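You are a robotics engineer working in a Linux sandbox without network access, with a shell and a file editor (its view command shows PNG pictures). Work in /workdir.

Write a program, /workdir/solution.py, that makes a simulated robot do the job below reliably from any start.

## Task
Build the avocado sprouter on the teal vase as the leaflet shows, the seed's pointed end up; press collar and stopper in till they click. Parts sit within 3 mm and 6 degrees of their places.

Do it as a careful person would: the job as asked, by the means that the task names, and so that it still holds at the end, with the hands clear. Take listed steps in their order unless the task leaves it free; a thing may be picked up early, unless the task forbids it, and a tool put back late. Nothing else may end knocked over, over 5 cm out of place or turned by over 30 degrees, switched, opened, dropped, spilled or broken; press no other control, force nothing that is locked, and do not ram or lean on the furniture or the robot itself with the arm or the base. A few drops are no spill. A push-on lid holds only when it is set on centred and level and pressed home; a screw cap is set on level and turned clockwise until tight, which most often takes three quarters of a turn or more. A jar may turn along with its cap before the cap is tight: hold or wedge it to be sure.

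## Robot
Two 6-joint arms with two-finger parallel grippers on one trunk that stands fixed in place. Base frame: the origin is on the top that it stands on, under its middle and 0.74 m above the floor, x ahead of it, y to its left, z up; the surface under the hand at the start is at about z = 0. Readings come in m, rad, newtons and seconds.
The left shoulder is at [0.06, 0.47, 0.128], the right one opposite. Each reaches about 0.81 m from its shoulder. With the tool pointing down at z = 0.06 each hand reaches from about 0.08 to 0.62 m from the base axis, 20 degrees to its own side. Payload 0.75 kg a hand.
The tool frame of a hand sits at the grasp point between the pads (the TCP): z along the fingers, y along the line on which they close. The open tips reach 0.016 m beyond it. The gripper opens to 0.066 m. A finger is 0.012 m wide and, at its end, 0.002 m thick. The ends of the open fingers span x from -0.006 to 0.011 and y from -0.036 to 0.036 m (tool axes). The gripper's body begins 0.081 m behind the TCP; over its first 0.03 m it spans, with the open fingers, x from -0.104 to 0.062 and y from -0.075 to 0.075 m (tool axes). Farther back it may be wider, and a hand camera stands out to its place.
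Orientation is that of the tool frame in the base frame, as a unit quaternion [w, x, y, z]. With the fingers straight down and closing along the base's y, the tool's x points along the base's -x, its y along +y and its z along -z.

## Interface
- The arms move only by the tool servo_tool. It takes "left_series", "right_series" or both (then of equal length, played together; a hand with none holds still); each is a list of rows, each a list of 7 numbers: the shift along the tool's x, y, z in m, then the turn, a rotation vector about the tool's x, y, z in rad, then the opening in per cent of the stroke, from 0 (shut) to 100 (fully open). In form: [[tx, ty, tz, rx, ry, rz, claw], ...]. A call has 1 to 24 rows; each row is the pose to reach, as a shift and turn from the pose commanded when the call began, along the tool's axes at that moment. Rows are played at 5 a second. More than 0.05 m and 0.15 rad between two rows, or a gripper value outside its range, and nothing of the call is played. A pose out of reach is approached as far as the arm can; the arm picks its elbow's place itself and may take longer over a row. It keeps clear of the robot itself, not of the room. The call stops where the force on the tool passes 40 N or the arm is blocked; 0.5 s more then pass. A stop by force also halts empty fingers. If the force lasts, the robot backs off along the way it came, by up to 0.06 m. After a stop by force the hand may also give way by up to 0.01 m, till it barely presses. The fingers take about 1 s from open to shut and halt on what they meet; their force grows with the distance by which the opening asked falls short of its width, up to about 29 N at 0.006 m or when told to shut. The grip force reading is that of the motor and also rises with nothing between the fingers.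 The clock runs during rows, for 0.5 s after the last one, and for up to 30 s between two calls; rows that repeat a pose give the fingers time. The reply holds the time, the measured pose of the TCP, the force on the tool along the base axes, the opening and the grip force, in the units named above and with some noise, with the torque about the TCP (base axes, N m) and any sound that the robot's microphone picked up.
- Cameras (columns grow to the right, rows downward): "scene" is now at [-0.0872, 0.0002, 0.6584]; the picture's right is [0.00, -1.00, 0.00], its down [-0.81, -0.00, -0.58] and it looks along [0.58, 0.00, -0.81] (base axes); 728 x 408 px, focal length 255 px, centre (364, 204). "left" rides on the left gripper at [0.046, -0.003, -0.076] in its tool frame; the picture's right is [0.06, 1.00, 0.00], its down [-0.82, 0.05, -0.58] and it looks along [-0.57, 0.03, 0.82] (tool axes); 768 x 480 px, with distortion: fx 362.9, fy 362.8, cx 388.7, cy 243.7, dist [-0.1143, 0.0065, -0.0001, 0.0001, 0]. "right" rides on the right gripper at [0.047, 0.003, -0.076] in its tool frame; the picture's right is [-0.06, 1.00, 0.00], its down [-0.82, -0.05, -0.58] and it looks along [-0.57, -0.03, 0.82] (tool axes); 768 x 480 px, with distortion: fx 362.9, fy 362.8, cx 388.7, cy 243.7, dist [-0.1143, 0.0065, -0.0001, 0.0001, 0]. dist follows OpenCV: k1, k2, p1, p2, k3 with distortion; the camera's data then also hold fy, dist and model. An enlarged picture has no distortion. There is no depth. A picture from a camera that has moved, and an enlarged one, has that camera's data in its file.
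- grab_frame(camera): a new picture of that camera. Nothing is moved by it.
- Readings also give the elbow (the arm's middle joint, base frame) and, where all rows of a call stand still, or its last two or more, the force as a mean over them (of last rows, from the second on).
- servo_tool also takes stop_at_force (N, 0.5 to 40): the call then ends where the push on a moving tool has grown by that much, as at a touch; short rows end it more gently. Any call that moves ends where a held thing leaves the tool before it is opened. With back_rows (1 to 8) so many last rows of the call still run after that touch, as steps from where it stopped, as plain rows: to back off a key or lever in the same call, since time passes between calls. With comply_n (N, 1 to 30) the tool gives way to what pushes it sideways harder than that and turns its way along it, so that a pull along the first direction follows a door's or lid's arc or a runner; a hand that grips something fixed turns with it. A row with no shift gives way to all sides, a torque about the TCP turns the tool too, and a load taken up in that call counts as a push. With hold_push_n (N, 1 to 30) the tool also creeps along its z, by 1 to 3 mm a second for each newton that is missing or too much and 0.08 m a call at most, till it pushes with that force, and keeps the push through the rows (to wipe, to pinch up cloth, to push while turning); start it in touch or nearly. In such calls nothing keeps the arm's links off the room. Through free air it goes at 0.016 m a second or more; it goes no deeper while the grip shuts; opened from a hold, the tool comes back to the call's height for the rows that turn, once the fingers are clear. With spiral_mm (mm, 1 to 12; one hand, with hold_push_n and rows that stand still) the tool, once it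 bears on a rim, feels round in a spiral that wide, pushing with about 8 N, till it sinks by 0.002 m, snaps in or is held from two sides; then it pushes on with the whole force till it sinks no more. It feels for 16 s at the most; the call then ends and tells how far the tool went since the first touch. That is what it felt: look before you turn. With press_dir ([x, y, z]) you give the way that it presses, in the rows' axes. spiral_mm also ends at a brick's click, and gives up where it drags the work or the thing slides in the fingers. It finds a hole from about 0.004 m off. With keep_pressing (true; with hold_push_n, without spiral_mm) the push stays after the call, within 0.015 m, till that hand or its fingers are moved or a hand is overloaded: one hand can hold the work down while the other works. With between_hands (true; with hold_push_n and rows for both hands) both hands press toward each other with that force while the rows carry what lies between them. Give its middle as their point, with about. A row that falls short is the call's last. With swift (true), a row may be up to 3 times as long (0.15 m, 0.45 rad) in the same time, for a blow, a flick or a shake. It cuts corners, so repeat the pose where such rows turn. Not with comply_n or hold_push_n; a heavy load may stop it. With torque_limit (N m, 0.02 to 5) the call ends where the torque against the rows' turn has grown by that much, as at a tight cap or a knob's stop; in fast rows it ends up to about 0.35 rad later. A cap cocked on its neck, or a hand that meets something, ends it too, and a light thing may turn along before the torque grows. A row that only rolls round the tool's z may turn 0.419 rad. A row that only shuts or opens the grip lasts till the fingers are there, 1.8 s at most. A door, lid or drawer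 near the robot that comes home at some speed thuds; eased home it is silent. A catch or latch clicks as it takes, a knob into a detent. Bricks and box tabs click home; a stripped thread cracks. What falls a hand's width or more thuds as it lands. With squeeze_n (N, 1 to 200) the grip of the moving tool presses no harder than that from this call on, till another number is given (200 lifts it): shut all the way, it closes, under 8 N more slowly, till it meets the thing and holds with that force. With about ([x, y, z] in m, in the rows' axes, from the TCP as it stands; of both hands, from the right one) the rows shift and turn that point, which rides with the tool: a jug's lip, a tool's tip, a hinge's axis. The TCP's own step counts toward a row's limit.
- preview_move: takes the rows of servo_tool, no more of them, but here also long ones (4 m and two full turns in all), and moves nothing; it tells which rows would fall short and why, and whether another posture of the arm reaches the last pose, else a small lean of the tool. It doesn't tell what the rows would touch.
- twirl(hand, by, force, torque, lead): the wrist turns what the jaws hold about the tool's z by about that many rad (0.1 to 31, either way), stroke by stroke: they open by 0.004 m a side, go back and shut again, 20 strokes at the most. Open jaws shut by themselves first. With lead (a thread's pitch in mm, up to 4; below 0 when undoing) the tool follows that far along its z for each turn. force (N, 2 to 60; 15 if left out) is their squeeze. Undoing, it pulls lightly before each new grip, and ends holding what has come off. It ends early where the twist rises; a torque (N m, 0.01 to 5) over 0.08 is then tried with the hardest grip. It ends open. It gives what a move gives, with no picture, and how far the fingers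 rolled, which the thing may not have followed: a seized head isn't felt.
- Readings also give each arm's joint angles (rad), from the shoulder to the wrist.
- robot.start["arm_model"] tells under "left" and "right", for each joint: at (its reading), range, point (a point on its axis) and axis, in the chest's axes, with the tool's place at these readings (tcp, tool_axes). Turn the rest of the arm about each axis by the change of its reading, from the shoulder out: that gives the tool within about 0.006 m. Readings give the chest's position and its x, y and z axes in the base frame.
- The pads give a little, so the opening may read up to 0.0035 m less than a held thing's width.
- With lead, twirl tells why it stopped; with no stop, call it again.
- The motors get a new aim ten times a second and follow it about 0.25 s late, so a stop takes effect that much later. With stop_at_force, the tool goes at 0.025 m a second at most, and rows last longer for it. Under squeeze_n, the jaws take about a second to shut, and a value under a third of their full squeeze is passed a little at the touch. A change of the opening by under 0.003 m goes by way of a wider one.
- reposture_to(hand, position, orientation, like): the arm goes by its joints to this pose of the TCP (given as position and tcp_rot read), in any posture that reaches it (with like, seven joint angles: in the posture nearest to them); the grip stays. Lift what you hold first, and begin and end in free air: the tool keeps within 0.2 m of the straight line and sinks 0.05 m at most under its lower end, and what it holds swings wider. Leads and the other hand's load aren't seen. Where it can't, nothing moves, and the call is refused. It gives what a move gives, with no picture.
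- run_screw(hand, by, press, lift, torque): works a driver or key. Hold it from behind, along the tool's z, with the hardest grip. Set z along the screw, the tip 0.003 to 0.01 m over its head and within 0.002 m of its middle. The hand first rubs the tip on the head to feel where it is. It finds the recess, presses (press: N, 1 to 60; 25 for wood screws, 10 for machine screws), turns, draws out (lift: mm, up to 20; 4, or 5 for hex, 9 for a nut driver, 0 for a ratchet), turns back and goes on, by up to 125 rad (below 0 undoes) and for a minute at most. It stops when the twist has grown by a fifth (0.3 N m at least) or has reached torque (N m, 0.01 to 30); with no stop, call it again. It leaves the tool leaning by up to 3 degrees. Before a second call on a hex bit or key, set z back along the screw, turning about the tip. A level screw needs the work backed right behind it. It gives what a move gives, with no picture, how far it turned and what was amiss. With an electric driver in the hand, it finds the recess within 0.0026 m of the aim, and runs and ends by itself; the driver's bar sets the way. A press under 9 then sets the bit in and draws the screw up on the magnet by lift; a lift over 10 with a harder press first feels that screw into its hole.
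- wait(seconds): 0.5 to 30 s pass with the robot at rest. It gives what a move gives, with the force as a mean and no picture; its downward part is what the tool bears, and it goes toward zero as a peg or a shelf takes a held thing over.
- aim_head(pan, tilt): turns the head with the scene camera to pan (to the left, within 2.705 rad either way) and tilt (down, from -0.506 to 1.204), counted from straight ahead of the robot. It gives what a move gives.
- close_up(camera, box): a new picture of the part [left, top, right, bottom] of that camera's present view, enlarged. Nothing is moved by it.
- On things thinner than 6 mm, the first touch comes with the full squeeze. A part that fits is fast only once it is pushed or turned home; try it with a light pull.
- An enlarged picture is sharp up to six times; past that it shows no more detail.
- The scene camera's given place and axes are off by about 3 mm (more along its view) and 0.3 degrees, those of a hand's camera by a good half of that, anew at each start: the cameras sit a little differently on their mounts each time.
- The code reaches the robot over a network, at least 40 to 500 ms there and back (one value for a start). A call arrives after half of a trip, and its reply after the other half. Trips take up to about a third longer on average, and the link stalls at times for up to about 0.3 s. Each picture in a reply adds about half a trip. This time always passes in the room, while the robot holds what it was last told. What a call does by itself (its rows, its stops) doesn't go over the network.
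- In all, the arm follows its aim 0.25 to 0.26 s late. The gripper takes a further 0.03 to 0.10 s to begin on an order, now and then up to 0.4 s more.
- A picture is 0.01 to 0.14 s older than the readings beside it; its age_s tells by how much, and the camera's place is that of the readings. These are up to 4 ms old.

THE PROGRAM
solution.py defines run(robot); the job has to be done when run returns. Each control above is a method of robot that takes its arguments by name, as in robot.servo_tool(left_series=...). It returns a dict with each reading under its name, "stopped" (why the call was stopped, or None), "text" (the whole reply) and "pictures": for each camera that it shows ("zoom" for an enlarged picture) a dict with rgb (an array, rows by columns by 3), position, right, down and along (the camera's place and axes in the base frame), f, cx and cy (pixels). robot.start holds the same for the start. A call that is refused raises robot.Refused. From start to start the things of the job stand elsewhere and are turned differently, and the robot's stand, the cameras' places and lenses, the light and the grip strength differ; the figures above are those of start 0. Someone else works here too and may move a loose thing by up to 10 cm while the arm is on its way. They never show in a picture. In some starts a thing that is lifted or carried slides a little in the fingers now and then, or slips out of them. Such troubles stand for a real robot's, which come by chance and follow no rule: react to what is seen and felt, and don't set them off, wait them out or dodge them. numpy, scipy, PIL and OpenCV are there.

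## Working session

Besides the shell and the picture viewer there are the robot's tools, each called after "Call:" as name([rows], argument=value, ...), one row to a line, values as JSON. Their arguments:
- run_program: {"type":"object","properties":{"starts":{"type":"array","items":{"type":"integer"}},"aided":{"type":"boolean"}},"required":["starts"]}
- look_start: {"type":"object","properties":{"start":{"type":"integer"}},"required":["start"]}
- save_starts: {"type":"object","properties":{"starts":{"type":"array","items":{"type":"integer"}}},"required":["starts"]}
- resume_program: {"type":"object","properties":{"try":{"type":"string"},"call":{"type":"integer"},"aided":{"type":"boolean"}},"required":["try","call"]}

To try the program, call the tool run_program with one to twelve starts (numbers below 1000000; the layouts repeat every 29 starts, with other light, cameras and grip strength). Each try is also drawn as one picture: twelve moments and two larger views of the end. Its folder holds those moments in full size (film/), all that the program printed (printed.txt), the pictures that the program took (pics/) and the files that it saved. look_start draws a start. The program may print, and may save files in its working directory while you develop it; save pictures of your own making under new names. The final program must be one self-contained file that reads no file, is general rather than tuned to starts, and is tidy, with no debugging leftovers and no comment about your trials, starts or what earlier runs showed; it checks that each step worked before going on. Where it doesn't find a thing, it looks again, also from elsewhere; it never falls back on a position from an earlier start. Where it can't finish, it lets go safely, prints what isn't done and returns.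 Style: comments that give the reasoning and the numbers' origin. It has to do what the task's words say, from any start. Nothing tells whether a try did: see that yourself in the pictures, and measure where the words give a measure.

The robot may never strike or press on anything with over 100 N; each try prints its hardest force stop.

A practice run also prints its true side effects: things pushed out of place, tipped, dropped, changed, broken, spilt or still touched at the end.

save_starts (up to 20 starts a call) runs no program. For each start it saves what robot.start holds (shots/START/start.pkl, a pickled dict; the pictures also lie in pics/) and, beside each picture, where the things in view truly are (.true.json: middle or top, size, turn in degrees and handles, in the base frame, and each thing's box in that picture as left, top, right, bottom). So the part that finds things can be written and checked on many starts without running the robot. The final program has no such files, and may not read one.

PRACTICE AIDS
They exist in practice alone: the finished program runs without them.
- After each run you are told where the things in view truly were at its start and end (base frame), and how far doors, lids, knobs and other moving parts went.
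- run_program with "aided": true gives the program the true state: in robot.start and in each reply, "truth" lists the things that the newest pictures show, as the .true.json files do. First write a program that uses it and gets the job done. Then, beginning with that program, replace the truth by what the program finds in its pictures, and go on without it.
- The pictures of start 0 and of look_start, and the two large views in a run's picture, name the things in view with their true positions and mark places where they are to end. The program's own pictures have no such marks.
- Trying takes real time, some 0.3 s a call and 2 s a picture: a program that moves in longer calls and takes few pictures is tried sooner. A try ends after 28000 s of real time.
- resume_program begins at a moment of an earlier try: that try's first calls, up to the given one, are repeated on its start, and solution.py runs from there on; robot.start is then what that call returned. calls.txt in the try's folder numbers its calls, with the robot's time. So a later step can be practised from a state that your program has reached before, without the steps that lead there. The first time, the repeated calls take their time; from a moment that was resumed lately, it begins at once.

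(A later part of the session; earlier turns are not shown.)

Call:
run_program(starts=[322,323,324,325,326,327,328,329,330,331,332,333])

```text
start 322: the program ran to its end; ended at 562 s after 297 calls; force stops 0; side effects: none; picture: runs/080_start322/film.png
truly, at the start (base frame, m): sprouting vase middle [0.288, 0.074, 0.056], turned 81.0 degrees; seed cradle middle [0.4, -0.029, 0.011], turned 40.0 degrees; avocado seed middle [0.113, -0.314, 0.022], turned 135.0 degrees; glass dome middle [0.188, -0.062, 0.042], turned 55.0 degrees; cork collar middle [0.372, -0.258, 0.016], turned 96.0 degrees; vent stopper middle [0.377, 0.149, 0.012], turned -173.0 degrees; sprouter parts tray middle [0.322, -0.17, 0.007], turned -90.0 degrees; sprouter leaflet middle [0.59, -0.091, 0.133], turned -90.0 degrees
truly, at the end (base frame, m): sprouting vase middle [0.355, 0.061, 0.056], turned 80.0 degrees; seed cradle middle [0.355, 0.061, 0.126], turned 24.0 degrees; avocado seed middle [0.356, 0.062, 0.145], turned -1.0 degrees; glass dome middle [0.355, 0.062, 0.167], turned 70.0 degrees; cork collar middle [0.355, 0.061, 0.115], turned 96.0 degrees; vent stopper middle [0.355, 0.062, 0.211], turned -172.0 degrees
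The sprouter is built.

start 323: the program ran to its end; ended at 833 s after 403 calls; force stops 0; side effects: none; picture: runs/080_start323/film.png
truly, at the start (base frame, m): sprouting vase middle [0.312, 0.149, 0.056], turned 12.0 degrees; seed cradle middle [0.13, -0.237, 0.01], turned -45.0 degrees; avocado seed middle [0.424, 0.025, 0.022], turned 170.0 degrees; glass dome middle [0.319, -0.335, 0.042], turned 80.0 degrees; cork collar middle [0.381, -0.195, 0.016], turned -136.0 degrees; vent stopper middle [0.396, -0.277, 0.017], turned -151.0 degrees; sprouter parts tray middle [0.322, -0.17, 0.007], turned -90.0 degrees; sprouter leaflet middle [0.608, -0.065, 0.133], turned -86.0 degrees
truly, at the end (base frame, m): sprouting vase middle [0.312, 0.149, 0.056], turned 12.0 degrees; seed cradle middle [0.311, 0.15, 0.126], turned -31.0 degrees; avocado seed middle [0.312, 0.149, 0.145], turned 170.0 degrees; glass dome middle [0.311, 0.15, 0.167], turned 156.0 degrees; cork collar middle [0.312, 0.149, 0.115], turned -135.0 degrees; vent stopper middle [0.311, 0.15, 0.211], turned -107.0 degrees
The sprouter is built.

start 324: the program ran to its end; ended at 540 s after 272 calls; force stops 0; side effects: none; picture: runs/080_start324/film.png
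truly, at the start (base frame, m): sprouting vase middle [0.273, 0.091, 0.056], turned -99.0 degrees; seed cradle middle [0.418, -0.031, 0.011], turned 35.0 degrees; avocado seed middle [0.324, -0.34, 0.022], turned 133.0 degrees; glass dome middle [0.193, -0.059, 0.042], turned 44.0 degrees; cork collar middle [0.356, -0.118, 0.016], turned -90.0 degrees; vent stopper middle [0.266, -0.129, 0.017], turned -37.0 degrees; sprouter parts tray middle [0.322, -0.17, 0.007], turned -90.0 degrees; sprouter leaflet middle [0.597, 0.022, 0.133], turned -84.0 degrees
truly, at the end (base frame, m): sprouting vase middle [0.273, 0.091, 0.056], turned -99.0 degrees; seed cradle middle [0.274, 0.092, 0.126], turned 54.0 degrees; avocado seed middle [0.274, 0.092, 0.145], turned 150.0 degrees; glass dome middle [0.274, 0.092, 0.167], turned 60.0 degrees; cork collar middle [0.273, 0.091, 0.115], turned -60.0 degrees; vent stopper middle [0.274, 0.092, 0.211], turned -37.0 degrees
The sprouter is built.

start 325: the program ran to its end; ended at 701 s after 356 calls; force stops 0; side effects: none; picture: runs/080_start325/film.png
truly, at the start (base frame, m): sprouting vase middle [0.248, 0.066, 0.056], turned 78.0 degrees; seed cradle middle [0.111, -0.137, 0.011], turned -168.0 degrees; avocado seed middle [0.256, -0.267, 0.027], turned 90.0 degrees; glass dome middle [0.119, 0.019, 0.042], turned 131.0 degrees; cork collar middle [0.383, -0.219, 0.011], turned 93.0 degrees; vent stopper middle [0.103, -0.227, 0.013], turned -89.0 degrees; sprouter leaflet middle [0.483, 0.117, 0.133], turned -98.0 degrees; sprouter parts tray middle [0.222, -0.17, 0.007], turned -90.0 degrees
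truly, at the end (base frame, m): sprouting vase middle [0.248, 0.066, 0.056], turned 78.0 degrees; seed cradle middle [0.248, 0.065, 0.126], turned 87.0 degrees; avocado seed middle [0.248, 0.067, 0.145], turned 90.0 degrees; glass dome middle [0.247, 0.065, 0.167], turned 162.0 degrees; cork collar middle [0.248, 0.066, 0.115], turned 122.0 degrees; vent stopper middle [0.247, 0.065, 0.211], turned -100.0 degrees
The sprouter is built.

start 326: the program ran to its end; ended at 661 s after 310 calls; force stops 0; side effects: none; picture: runs/080_start326/film.png
truly, at the start (base frame, m): sprouting vase middle [0.3, 0.051, 0.056], turned -82.0 degrees; seed cradle middle [0.409, 0.066, 0.01], turned -51.0 degrees; avocado seed middle [0.187, -0.072, 0.022], turned 16.0 degrees; glass dome middle [0.228, -0.342, 0.042], turned -125.0 degrees; cork collar middle [0.365, -0.153, 0.016], turned 16.0 degrees; vent stopper middle [0.312, -0.115, 0.017], turned 54.0 degrees; sprouter parts tray middle [0.322, -0.17, 0.007], turned -90.0 degrees; sprouter leaflet middle [0.605, 0.051, 0.133], turned -93.0 degrees
truly, at the end (base frame, m): sprouting vase middle [0.3, 0.051, 0.056], turned -82.0 degrees; seed cradle middle [0.3, 0.051, 0.126], turned -82.0 degrees; avocado seed middle [0.301, 0.05, 0.145], turned 32.0 degrees; glass dome middle [0.3, 0.051, 0.167], turned 175.0 degrees; cork collar middle [0.3, 0.051, 0.115], turned 31.0 degrees; vent stopper middle [0.3, 0.051, 0.211], turned 28.0 degrees
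The sprouter is built.

start 327: the program ran to its end; ended at 701 s after 358 calls; force stops 0; side effects: none; picture: runs/080_start327/film.png
truly, at the start (base frame, m): sprouting vase middle [0.307, 0.086, 0.056], turned 20.0 degrees; seed cradle middle [0.174, -0.227, 0.01], turned 148.0 degrees; avocado seed middle [0.309, -0.307, 0.022], turned 51.0 degrees; glass dome middle [0.291, -0.241, 0.047], turned 90.0 degrees; cork collar middle [0.361, -0.154, 0.016], turned 130.0 degrees; vent stopper middle [0.172, -0.128, 0.012], turned 29.0 degrees; sprouter parts tray middle [0.322, -0.17, 0.007], turned -90.0 degrees; sprouter leaflet middle [0.582, -0.107, 0.133], turned -97.0 degrees
truly, at the end (base frame, m): sprouting vase middle [0.306, 0.086, 0.056], turned 20.0 degrees; seed cradle middle [0.306, 0.086, 0.126], turned -165.0 degrees; avocado seed middle [0.307, 0.087, 0.145], turned 21.0 degrees; glass dome middle [0.307, 0.087, 0.167], turned 134.0 degrees; cork collar middle [0.306, 0.086, 0.115], turned 70.0 degrees; vent stopper middle [0.307, 0.087, 0.211], turned 45.0 degrees
The sprouter is built.

start 328: the program ran to its end; ended at 704 s after 377 calls; force stops 0; side effects: none; picture: runs/080_start328/film.png
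truly, at the start (base frame, m): sprouting vase middle [0.319, 0.089, 0.056], turned -104.0 degrees; seed cradle middle [0.33, -0.311, 0.011], turned 60.0 degrees; avocado seed middle [0.421, 0.052, 0.022], turned 95.0 degrees; glass dome middle [0.269, -0.083, 0.047], turned 48.0 degrees; cork collar middle [0.207, -0.181, 0.013], turned -5.0 degrees; vent stopper middle [0.376, -0.142, 0.017], turned 102.0 degrees; sprouter parts tray middle [0.322, -0.17, 0.007], turned -90.0 degrees; sprouter leaflet middle [0.597, 0.001, 0.133], turned -91.0 degrees
truly, at the end (base frame, m): sprouting vase middle [0.349, 0.171, 0.056], turned -106.0 degrees; seed cradle middle [0.349, 0.172, 0.126], turned 74.0 degrees; avocado seed middle [0.348, 0.172, 0.145], turned 94.0 degrees; glass dome middle [0.348, 0.172, 0.167], turned 77.0 degrees; cork collar middle [0.349, 0.171, 0.115], turned 100.0 degrees; vent stopper middle [0.348, 0.172, 0.211], turned 177.0 degrees
The sprouter is built.

start 329: the program ran to its end; ended at 567 s after 276 calls; force stops 0; side effects: none; picture: runs/080_start329/film.png
truly, at the start (base frame, m): sprouting vase middle [0.205, 0.017, 0.056], turned -178.0 degrees; seed cradle middle [0.087, -0.148, 0.01], turned 98.0 degrees; avocado seed middle [0.32, -0.12, 0.027], turned -18.0 degrees; glass dome middle [0.241, -0.396, 0.042], turned 143.0 degrees; cork collar middle [0.327, 0.117, 0.011], turned 151.0 degrees; vent stopper middle [0.375, -0.291, 0.012], turned -8.0 degrees; sprouter leaflet middle [0.527, 0.023, 0.133], turned -83.0 degrees; sprouter parts tray middle [0.272, -0.22, 0.007], turned -90.0 degrees
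truly, at the end (base frame, m): sprouting vase middle [0.205, 0.017, 0.056], turned -178.0 degrees; seed cradle middle [0.205, 0.017, 0.126], turned 83.0 degrees; avocado seed middle [0.205, 0.018, 0.145], turned -16.0 degrees; glass dome middle [0.204, 0.017, 0.167], turned 165.0 degrees; cork collar middle [0.205, 0.017, 0.115], turned 135.0 degrees; vent stopper middle [0.204, 0.017, 0.211], turned 74.0 degrees
The sprouter is built.

start 330: the program ran to its end; ended at 679 s after 354 calls; force stops 0; side effects: none; picture: runs/080_start330/film.png
truly, at the start (base frame, m): sprouting vase middle [0.135, 0.087, 0.056], turned -7.0 degrees; seed cradle middle [0.25, -0.247, 0.015], turned -123.0 degrees; avocado seed middle [0.217, -0.165, 0.027], turned -170.0 degrees; glass dome middle [0.088, -0.18, 0.042], turned 56.0 degrees; cork collar middle [0.32, 0.063, 0.011], turned 155.0 degrees; vent stopper middle [0.367, -0.248, 0.012], turned -120.0 degrees; sprouter leaflet middle [0.492, 0.054, 0.133], turned -95.0 degrees; sprouter parts tray middle [0.222, -0.17, 0.007], turned -90.0 degrees
truly, at the end (base frame, m): sprouting vase middle [0.195, 0.161, 0.056], turned -9.0 degrees; seed cradle middle [0.195, 0.161, 0.126], turned -92.0 degrees; avocado seed middle [0.196, 0.16, 0.145], turned -151.0 degrees; glass dome middle [0.195, 0.16, 0.167], turned 86.0 degrees; cork collar middle [0.195, 0.161, 0.115], turned 155.0 degrees; vent stopper middle [0.195, 0.16, 0.211], turned -60.0 degrees
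The sprouter is built.

start 331: the program ran to its end; ended at 500 s after 290 calls; force stops 0; side effects: none; picture: runs/080_start331/film.png
truly, at the start (base frame, m): sprouting vase middle [0.297, 0.06, 0.056], turned 36.0 degrees; seed cradle middle [0.177, 0.006, 0.01], turned 160.0 degrees; avocado seed middle [0.256, -0.259, 0.027], turned -116.0 degrees; glass dome middle [0.255, -0.083, 0.047], turned 131.0 degrees; cork collar middle [0.165, -0.087, 0.016], turned 173.0 degrees; vent stopper middle [0.119, -0.216, 0.012], turned 90.0 degrees; sprouter leaflet middle [0.502, 0.065, 0.133], turned -93.0 degrees; sprouter parts tray middle [0.222, -0.17, 0.007], turned -90.0 degrees
truly, at the end (base frame, m): sprouting vase middle [0.297, 0.06, 0.056], turned 36.0 degrees; seed cradle middle [0.297, 0.06, 0.126], turned 174.0 degrees; avocado seed middle [0.297, 0.06, 0.145], turned -131.0 degrees; glass dome middle [0.297, 0.059, 0.167], turned 146.0 degrees; cork collar middle [0.297, 0.06, 0.115], turned -172.0 degrees; vent stopper middle [0.297, 0.059, 0.211], turned 151.0 degrees
The sprouter is built.

start 332: the program ran to its end; ended at 1049 s after 504 calls; force stops 0; side effects: none; picture: runs/080_start332/film.png
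truly, at the start (base frame, m): sprouting vase middle [0.165, 0.163, 0.056], turned -160.0 degrees; seed cradle middle [0.331, 0.018, 0.01], turned -96.0 degrees; avocado seed middle [0.329, -0.231, 0.022], turned 5.0 degrees; glass dome middle [0.075, -0.257, 0.042], turned -131.0 degrees; cork collar middle [0.22, -0.21, 0.016], turned 101.0 degrees; vent stopper middle [-0.023, -0.08, 0.012], turned -138.0 degrees; sprouter leaflet middle [0.498, 0.064, 0.133], turned -86.0 degrees; sprouter parts tray middle [0.222, -0.17, 0.007], turned -90.0 degrees
truly, at the end (base frame, m): sprouting vase middle [0.165, 0.162, 0.056], turned -160.0 degrees; seed cradle middle [0.165, 0.163, 0.126], turned -111.0 degrees; avocado seed middle [0.164, 0.162, 0.145], turned 80.0 degrees; glass dome middle [0.165, 0.162, 0.167], turned -91.0 degrees; cork collar middle [0.165, 0.162, 0.115], turned 116.0 degrees; vent stopper middle [0.165, 0.162, 0.211], turned -5.0 degrees
The sprouter is built.

start 333: the program ran to its end; ended at 571 s after 324 calls; force stops 0; side effects: none; picture: runs/080_start333/film.png
truly, at the start (base frame, m): sprouting vase middle [0.287, 0.084, 0.056], turned 162.0 degrees; seed cradle middle [0.146, -0.09, 0.01], turned -89.0 degrees; avocado seed middle [0.232, -0.338, 0.022], turned -133.0 degrees; glass dome middle [0.405, -0.011, 0.042], turned 152.0 degrees; cork collar middle [0.434, -0.096, 0.011], turned 87.0 degrees; vent stopper middle [0.22, -0.192, 0.012], turned 180.0 degrees; sprouter parts tray middle [0.322, -0.17, 0.007], turned -78.0 degrees; sprouter leaflet middle [0.598, 0.06, 0.133], turned -88.0 degrees
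truly, at the end (base frame, m): sprouting vase middle [0.287, 0.084, 0.056], turned 162.0 degrees; seed cradle middle [0.288, 0.084, 0.126], turned -73.0 degrees; avocado seed middle [0.287, 0.085, 0.145], turned 168.0 degrees; glass dome middle [0.288, 0.084, 0.167], turned 151.0 degrees; cork collar middle [0.287, 0.084, 0.115], turned 133.0 degrees; vent stopper middle [0.288, 0.084, 0.211], turned -105.0 degrees
The sprouter is built.
```

```bash
cd /workdir; cat audit.py; python3 audit.py 080; cat before.py after.py
```

```text
import sys,glob,re,os
from PIL import Image, ImageDraw
run=sys.argv[1]
ims=[]
for d in sorted(glob.glob(f'runs/{run}_*')):
    calls=[l.split() for l in open(d+'/calls.txt')]
    names=[c[3] for c in calls]
    runs=[];i=0
    while i<len(names):
        j=i
        while j<len(names) and names[j]=='close_up': j+=1
        if j-i>=7: runs.append((int(calls[i][0]),calls[i][1],j-i))
        i=max(j,i+1)
    pics=sorted(glob.glob(d+'/pics/*.png')+glob.glob(d+'/pics/*.jpg'))
    print(d,len(pics),'surveys',runs)
    im=Image.open(pics[-1]).convert('RGB'); im.thumbnail((330,400))
    ImageDraw.Draw(im).text((4,4),d.split('start')[1],fill='yellow')
    ims.append(im)
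W=Image.new('RGB',(6*270,2*400))
for k,im in enumerate(ims):
    x=(im.width-270)//2
    c=im.crop((max(x,0),0,max(x,0)+270,400)); ImageDraw.Draw(c).text((4,14),sorted(glob.glob(f'runs/{run}_*'))[k].split('start')[1],fill='yellow')
    W.paste(c,(k%6*270,k//6*400))
W.save(f'/tmp/end_{run}.png')
runs/080_start322 88 surveys [(6, '12.4', 13), (54, '128.2', 13)]
runs/080_start323 135 surveys [(5, '11.1', 13), (56, '126.8', 13), (76, '171.7', 13)]
runs/080_start324 87 surveys [(6, '13.0', 13), (53, '132.5', 13)]
runs/080_start325 109 surveys [(7, '15.0', 13), (48, '106.4', 13), (299, '594.3', 9)]
runs/080_start326 91 surveys [(5, '12.8', 14), (54, '142.1', 14)]
runs/080_start327 100 surveys [(7, '15.1', 13), (55, '134.6', 13)]
runs/080_start328 115 surveys [(5, '10.2', 13), (53, '115.6', 13)]
runs/080_start329 88 surveys [(5, '12.3', 13), (51, '130.1', 13)]
runs/080_start330 107 surveys [(5, '11.0', 13), (55, '121.7', 13)]
runs/080_start331 88 surveys [(7, '14.5', 13), (56, '120.6', 13)]
runs/080_start332 155 surveys [(6, '12.9', 13), (55, '123.4', 13), (315, '643.9', 10)]
runs/080_start333 97 surveys [(7, '14.3', 13), (55, '120.5', 13)]
import sys,glob
from PIL import Image, ImageDraw
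run=sys.argv[1]
rows=[]
for a in sys.argv[2:]:
    n,c=a.split(':'); d=f'runs/{run}_start{n}'
    calls=[l.split() for l in open(d+'/calls.txt')]
    pc=[int(x[0]) for x in calls if x[3] in('close_up','grab_frame')]
    pics=sorted(glob.glob(d+'/pics/*.png'))[3:]
    assert len(pc)==len(pics),(len(pc),len(pics))
    k=pc.index(int(c))
    rows.append([(f'{n} call {pc[i]}',pics[i]) for i in (k-5,k-4,k-3,k-2,k-1)])
W=Image.new('RGB',(5*380,len(rows)*235))
for r,row in enumerate(rows):
    for q,(t,p) in enumerate(row):
        im=Image.open(p).convert('RGB'); im.thumbnail((378,233)); ImageDraw.Draw(im).text((4,4),t,fill='yellow'); W.paste(im,(q*380,r*235))
W.save('/tmp/before.png')
import sys,glob
from PIL import Image, ImageDraw
d=f'runs/{sys.argv[1]}_start{sys.argv[2]}'; a,b=map(int,sys.argv[3:5])
calls=[l.split() for l in open(d+'/calls.txt')]
pc=[int(x[0]) for x in calls if x[3] in('close_up','grab_frame')]
pics=sorted(glob.glob(d+'/pics/*.png'))[3:]
sel=[(c,p) for c,p in zip(pc,pics) if a<=c<=b]
W=Image.new('RGB',(5*380,(len(sel)+4)//5*235))
for q,(c,p) in enumerate(sel):
    im=Image.open(p).convert('RGB'); im.thumbnail((378,233)); ImageDraw.Draw(im).text((4,4),f'call {c}',fill='yellow'); W.paste(im,(q%5*380,q//5*235))
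W.save('/tmp/after.png')
```

View /tmp/end_080.png

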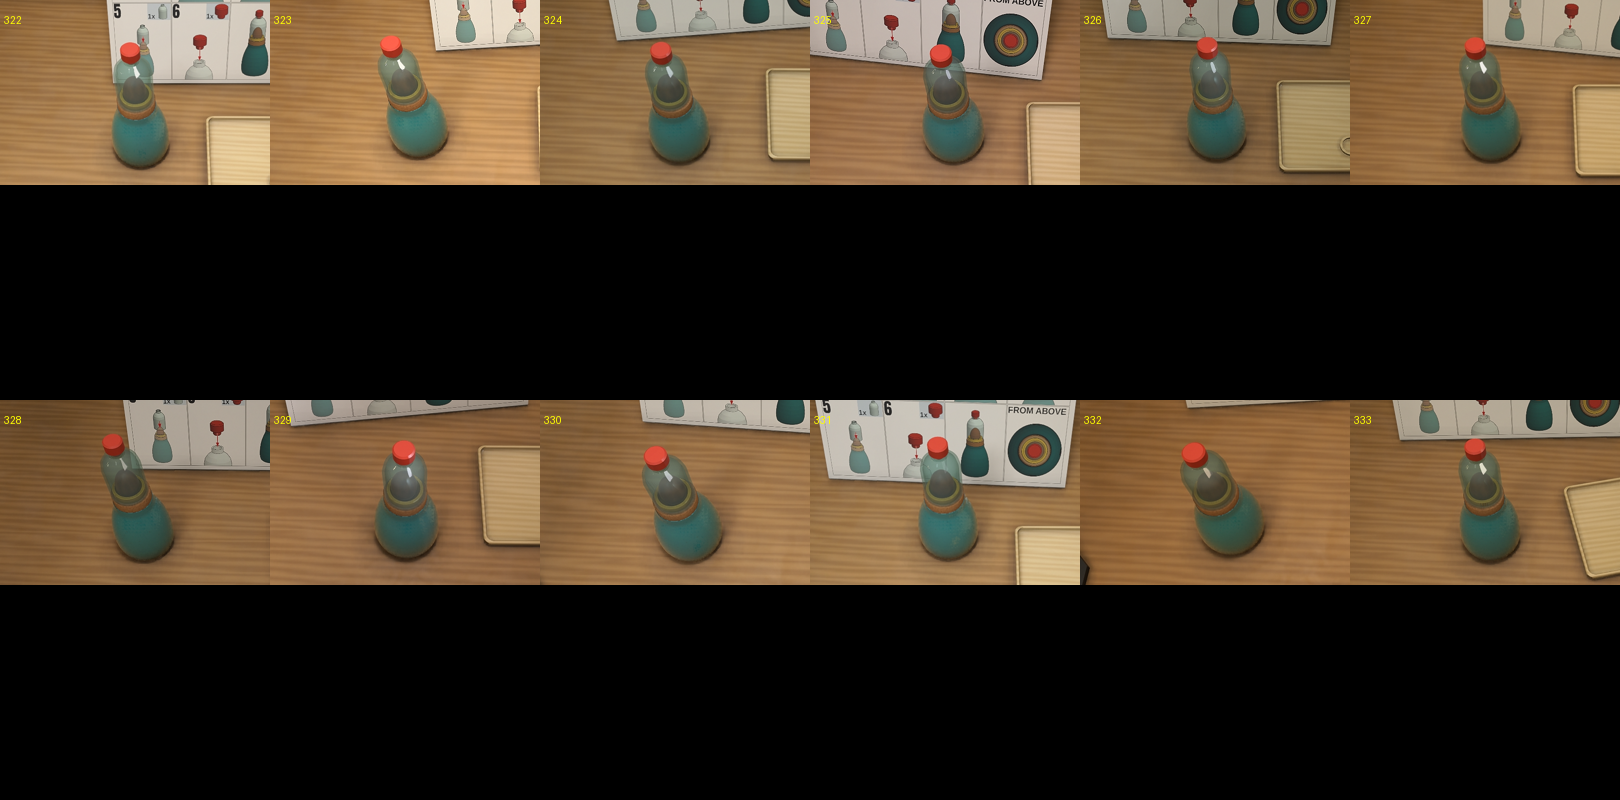

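```bash
cd /workdir; python3 before.py 080 323:76 325:299 332:315
```

```text
(no output)
```

View /tmp/before.png

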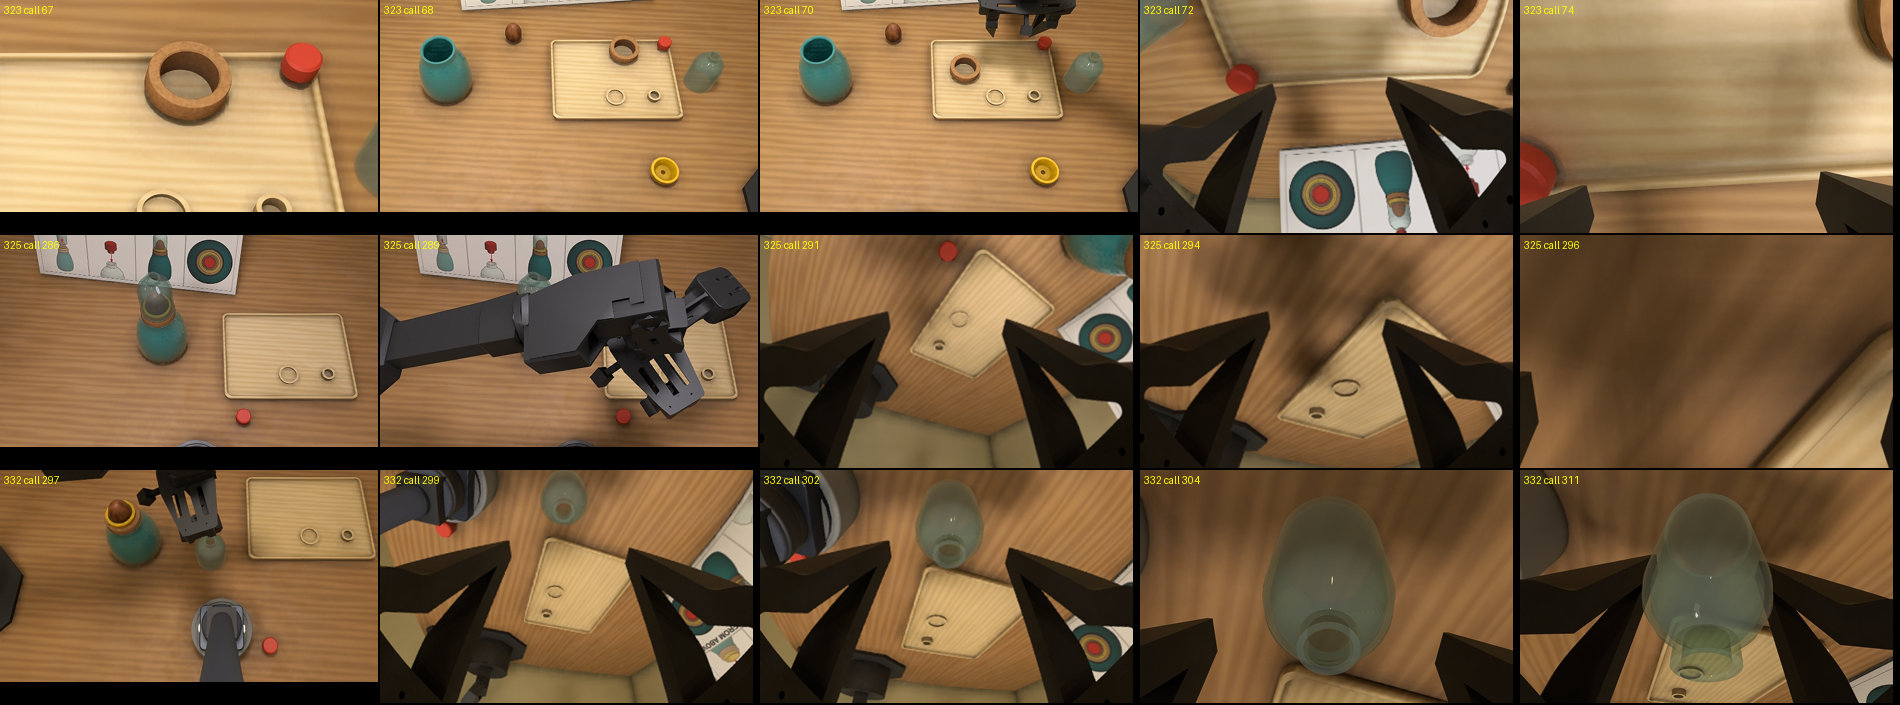

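```bash
cd /workdir; python3 after.py 080 332 311 372; cp /tmp/after.png /tmp/after332.png; sed -n 309,316p runs/080_start332/calls.txt; python3 - <<'E'
import glob
from PIL import Image, ImageDraw
rows=[]
for n in (322,328,330):
    d=f'/workdir/runs/080_start{n}'
    calls=[l.split() for l in open(d+'/calls.txt')]
    pc=[(int(x[0]),x[1]) for x in calls if x[3] in('close_up','grab_frame')]
    allp=sorted(glob.glob(d+'/pics/*.png'))
    pics=allp[3:]
    print(n,[ (c,t) for c,t in pc[:45]])
    print(sorted(glob.glob(d+'/film/*'))[:4])
    rows.append(sorted(glob.glob(d+'/film/*'))[:4])
W=Image.new('RGB',(4*450,3*300))
for r,row in enumerate(rows):
    for q,p in enumerate(row):
        im=Image.open(p).convert('RGB'); im.thumbnail((448,298)); W.paste(im,(q*450,r*300))
W.save('/tmp/a.png')
E
```

```text
309 630.9 s servo_tool
310 632.2 s wait
311 632.3 s close_up
312 636.8 s servo_tool
313 638.1 s servo_tool
314 643.7 s servo_tool
315 643.9 s close_up
316 644.1 s close_up
322 [(5, '12.1'), (6, '12.4'), (7, '12.7'), (8, '13.0'), (9, '13.3'), (10, '13.7'), (11, '14.0'), (12, '16.9'), (13, '17.4'), (14, '19.0'), (15, '20.9'), (16, '21.9'), (17, '25.6'), (18, '27.4'), (21, '32.6'), (24, '40.8'), (27, '48.9'), (30, '58.2'), (33, '67.4'), (35, '75.5'), (38, '80.5'), (41, '89.0'), (44, '97.2'), (47, '106.7'), (51, '118.0'), (54, '128.2'), (55, '128.6'), (56, '128.8'), (57, '129.2'), (58, '129.4'), (59, '129.8'), (60, '132.8'), (61, '133.4'), (62, '134.9'), (63, '137.1'), (64, '138.1'), (65, '142.2'), (66, '143.8'), (68, '150.9'), (70, '152.4'), (73, '156.2'), (75, '159.7'), (84, '174.1'), (87, '181.1'), (93, '189.3')]
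['/workdir/runs/080_start322/film/00_0s.png', '/workdir/runs/080_start322/film/01_26s.png', '/workdir/runs/080_start322/film/02_57s.png', '/workdir/runs/080_start322/film/03_88s.png']
328 [(4, '10.1'), (5, '10.2'), (6, '10.3'), (7, '10.5'), (8, '10.7'), (9, '10.8'), (10, '11.1'), (11, '13.8'), (12, '14.2'), (13, '15.8'), (14, '17.5'), (15, '18.4'), (16, '22.1'), (17, '23.7'), (20, '28.4'), (23, '36.1'), (26, '43.9'), (29, '52.5'), (32, '59.6'), (35, '69.2'), (38, '74.0'), (41, '81.9'), (44, '89.8'), (47, '98.5'), (50, '106.1'), (53, '115.6'), (54, '115.7'), (55, '115.8'), (56, '116.0'), (57, '116.1'), (58, '116.3'), (59, '118.8'), (60, '119.2'), (61, '120.4'), (62, '122.2'), (63, '122.9'), (64, '126.8'), (65, '128.2'), (67, '148.1'), (69, '149.3'), (72, '153.3'), (74, '156.6'), (82, '168.5'), (84, '184.9'), (86, '186.1')]
['/workdir/runs/080_start328/film/00_0s.png', '/workdir/runs/080_start328/film/01_22s.png', '/workdir/runs/080_start328/film/02_51s.png', '/workdir/runs/080_start328/film/03_89s.png']
330 [(4, '10.8'), (5, '11.0'), (6, '11.2'), (7, '11.4'), (8, '11.6'), (9, '11.8'), (10, '12.0'), (11, '15.4'), (12, '15.9'), (13, '17.5'), (14, '19.3'), (15, '20.3'), (16, '24.6'), (17, '26.5'), (20, '31.4'), (23, '38.8'), (26, '46.2'), (30, '56.0'), (33, '63.9'), (36, '73.3'), (39, '78.1'), (42, '84.9'), (45, '92.7'), (49, '104.1'), (52, '112.2'), (55, '121.7'), (56, '121.9'), (57, '122.1'), (58, '122.3'), (59, '122.5'), (60, '122.7'), (61, '126.1'), (62, '126.6'), (63, '128.2'), (64, '130.1'), (65, '131.3'), (66, '135.6'), (67, '136.7'), (69, '145.0'), (71, '146.4'), (74, '151.1'), (76, '154.8'), (84, '166.9'), (87, '172.7'), (91, '178.4')]
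['/workdir/runs/080_start330/film/00_0s.png', '/workdir/runs/080_start330/film/01_25s.png', '/workdir/runs/080_start330/film/02_54s.png', '/workdir/runs/080_start330/film/03_91s.png']
```

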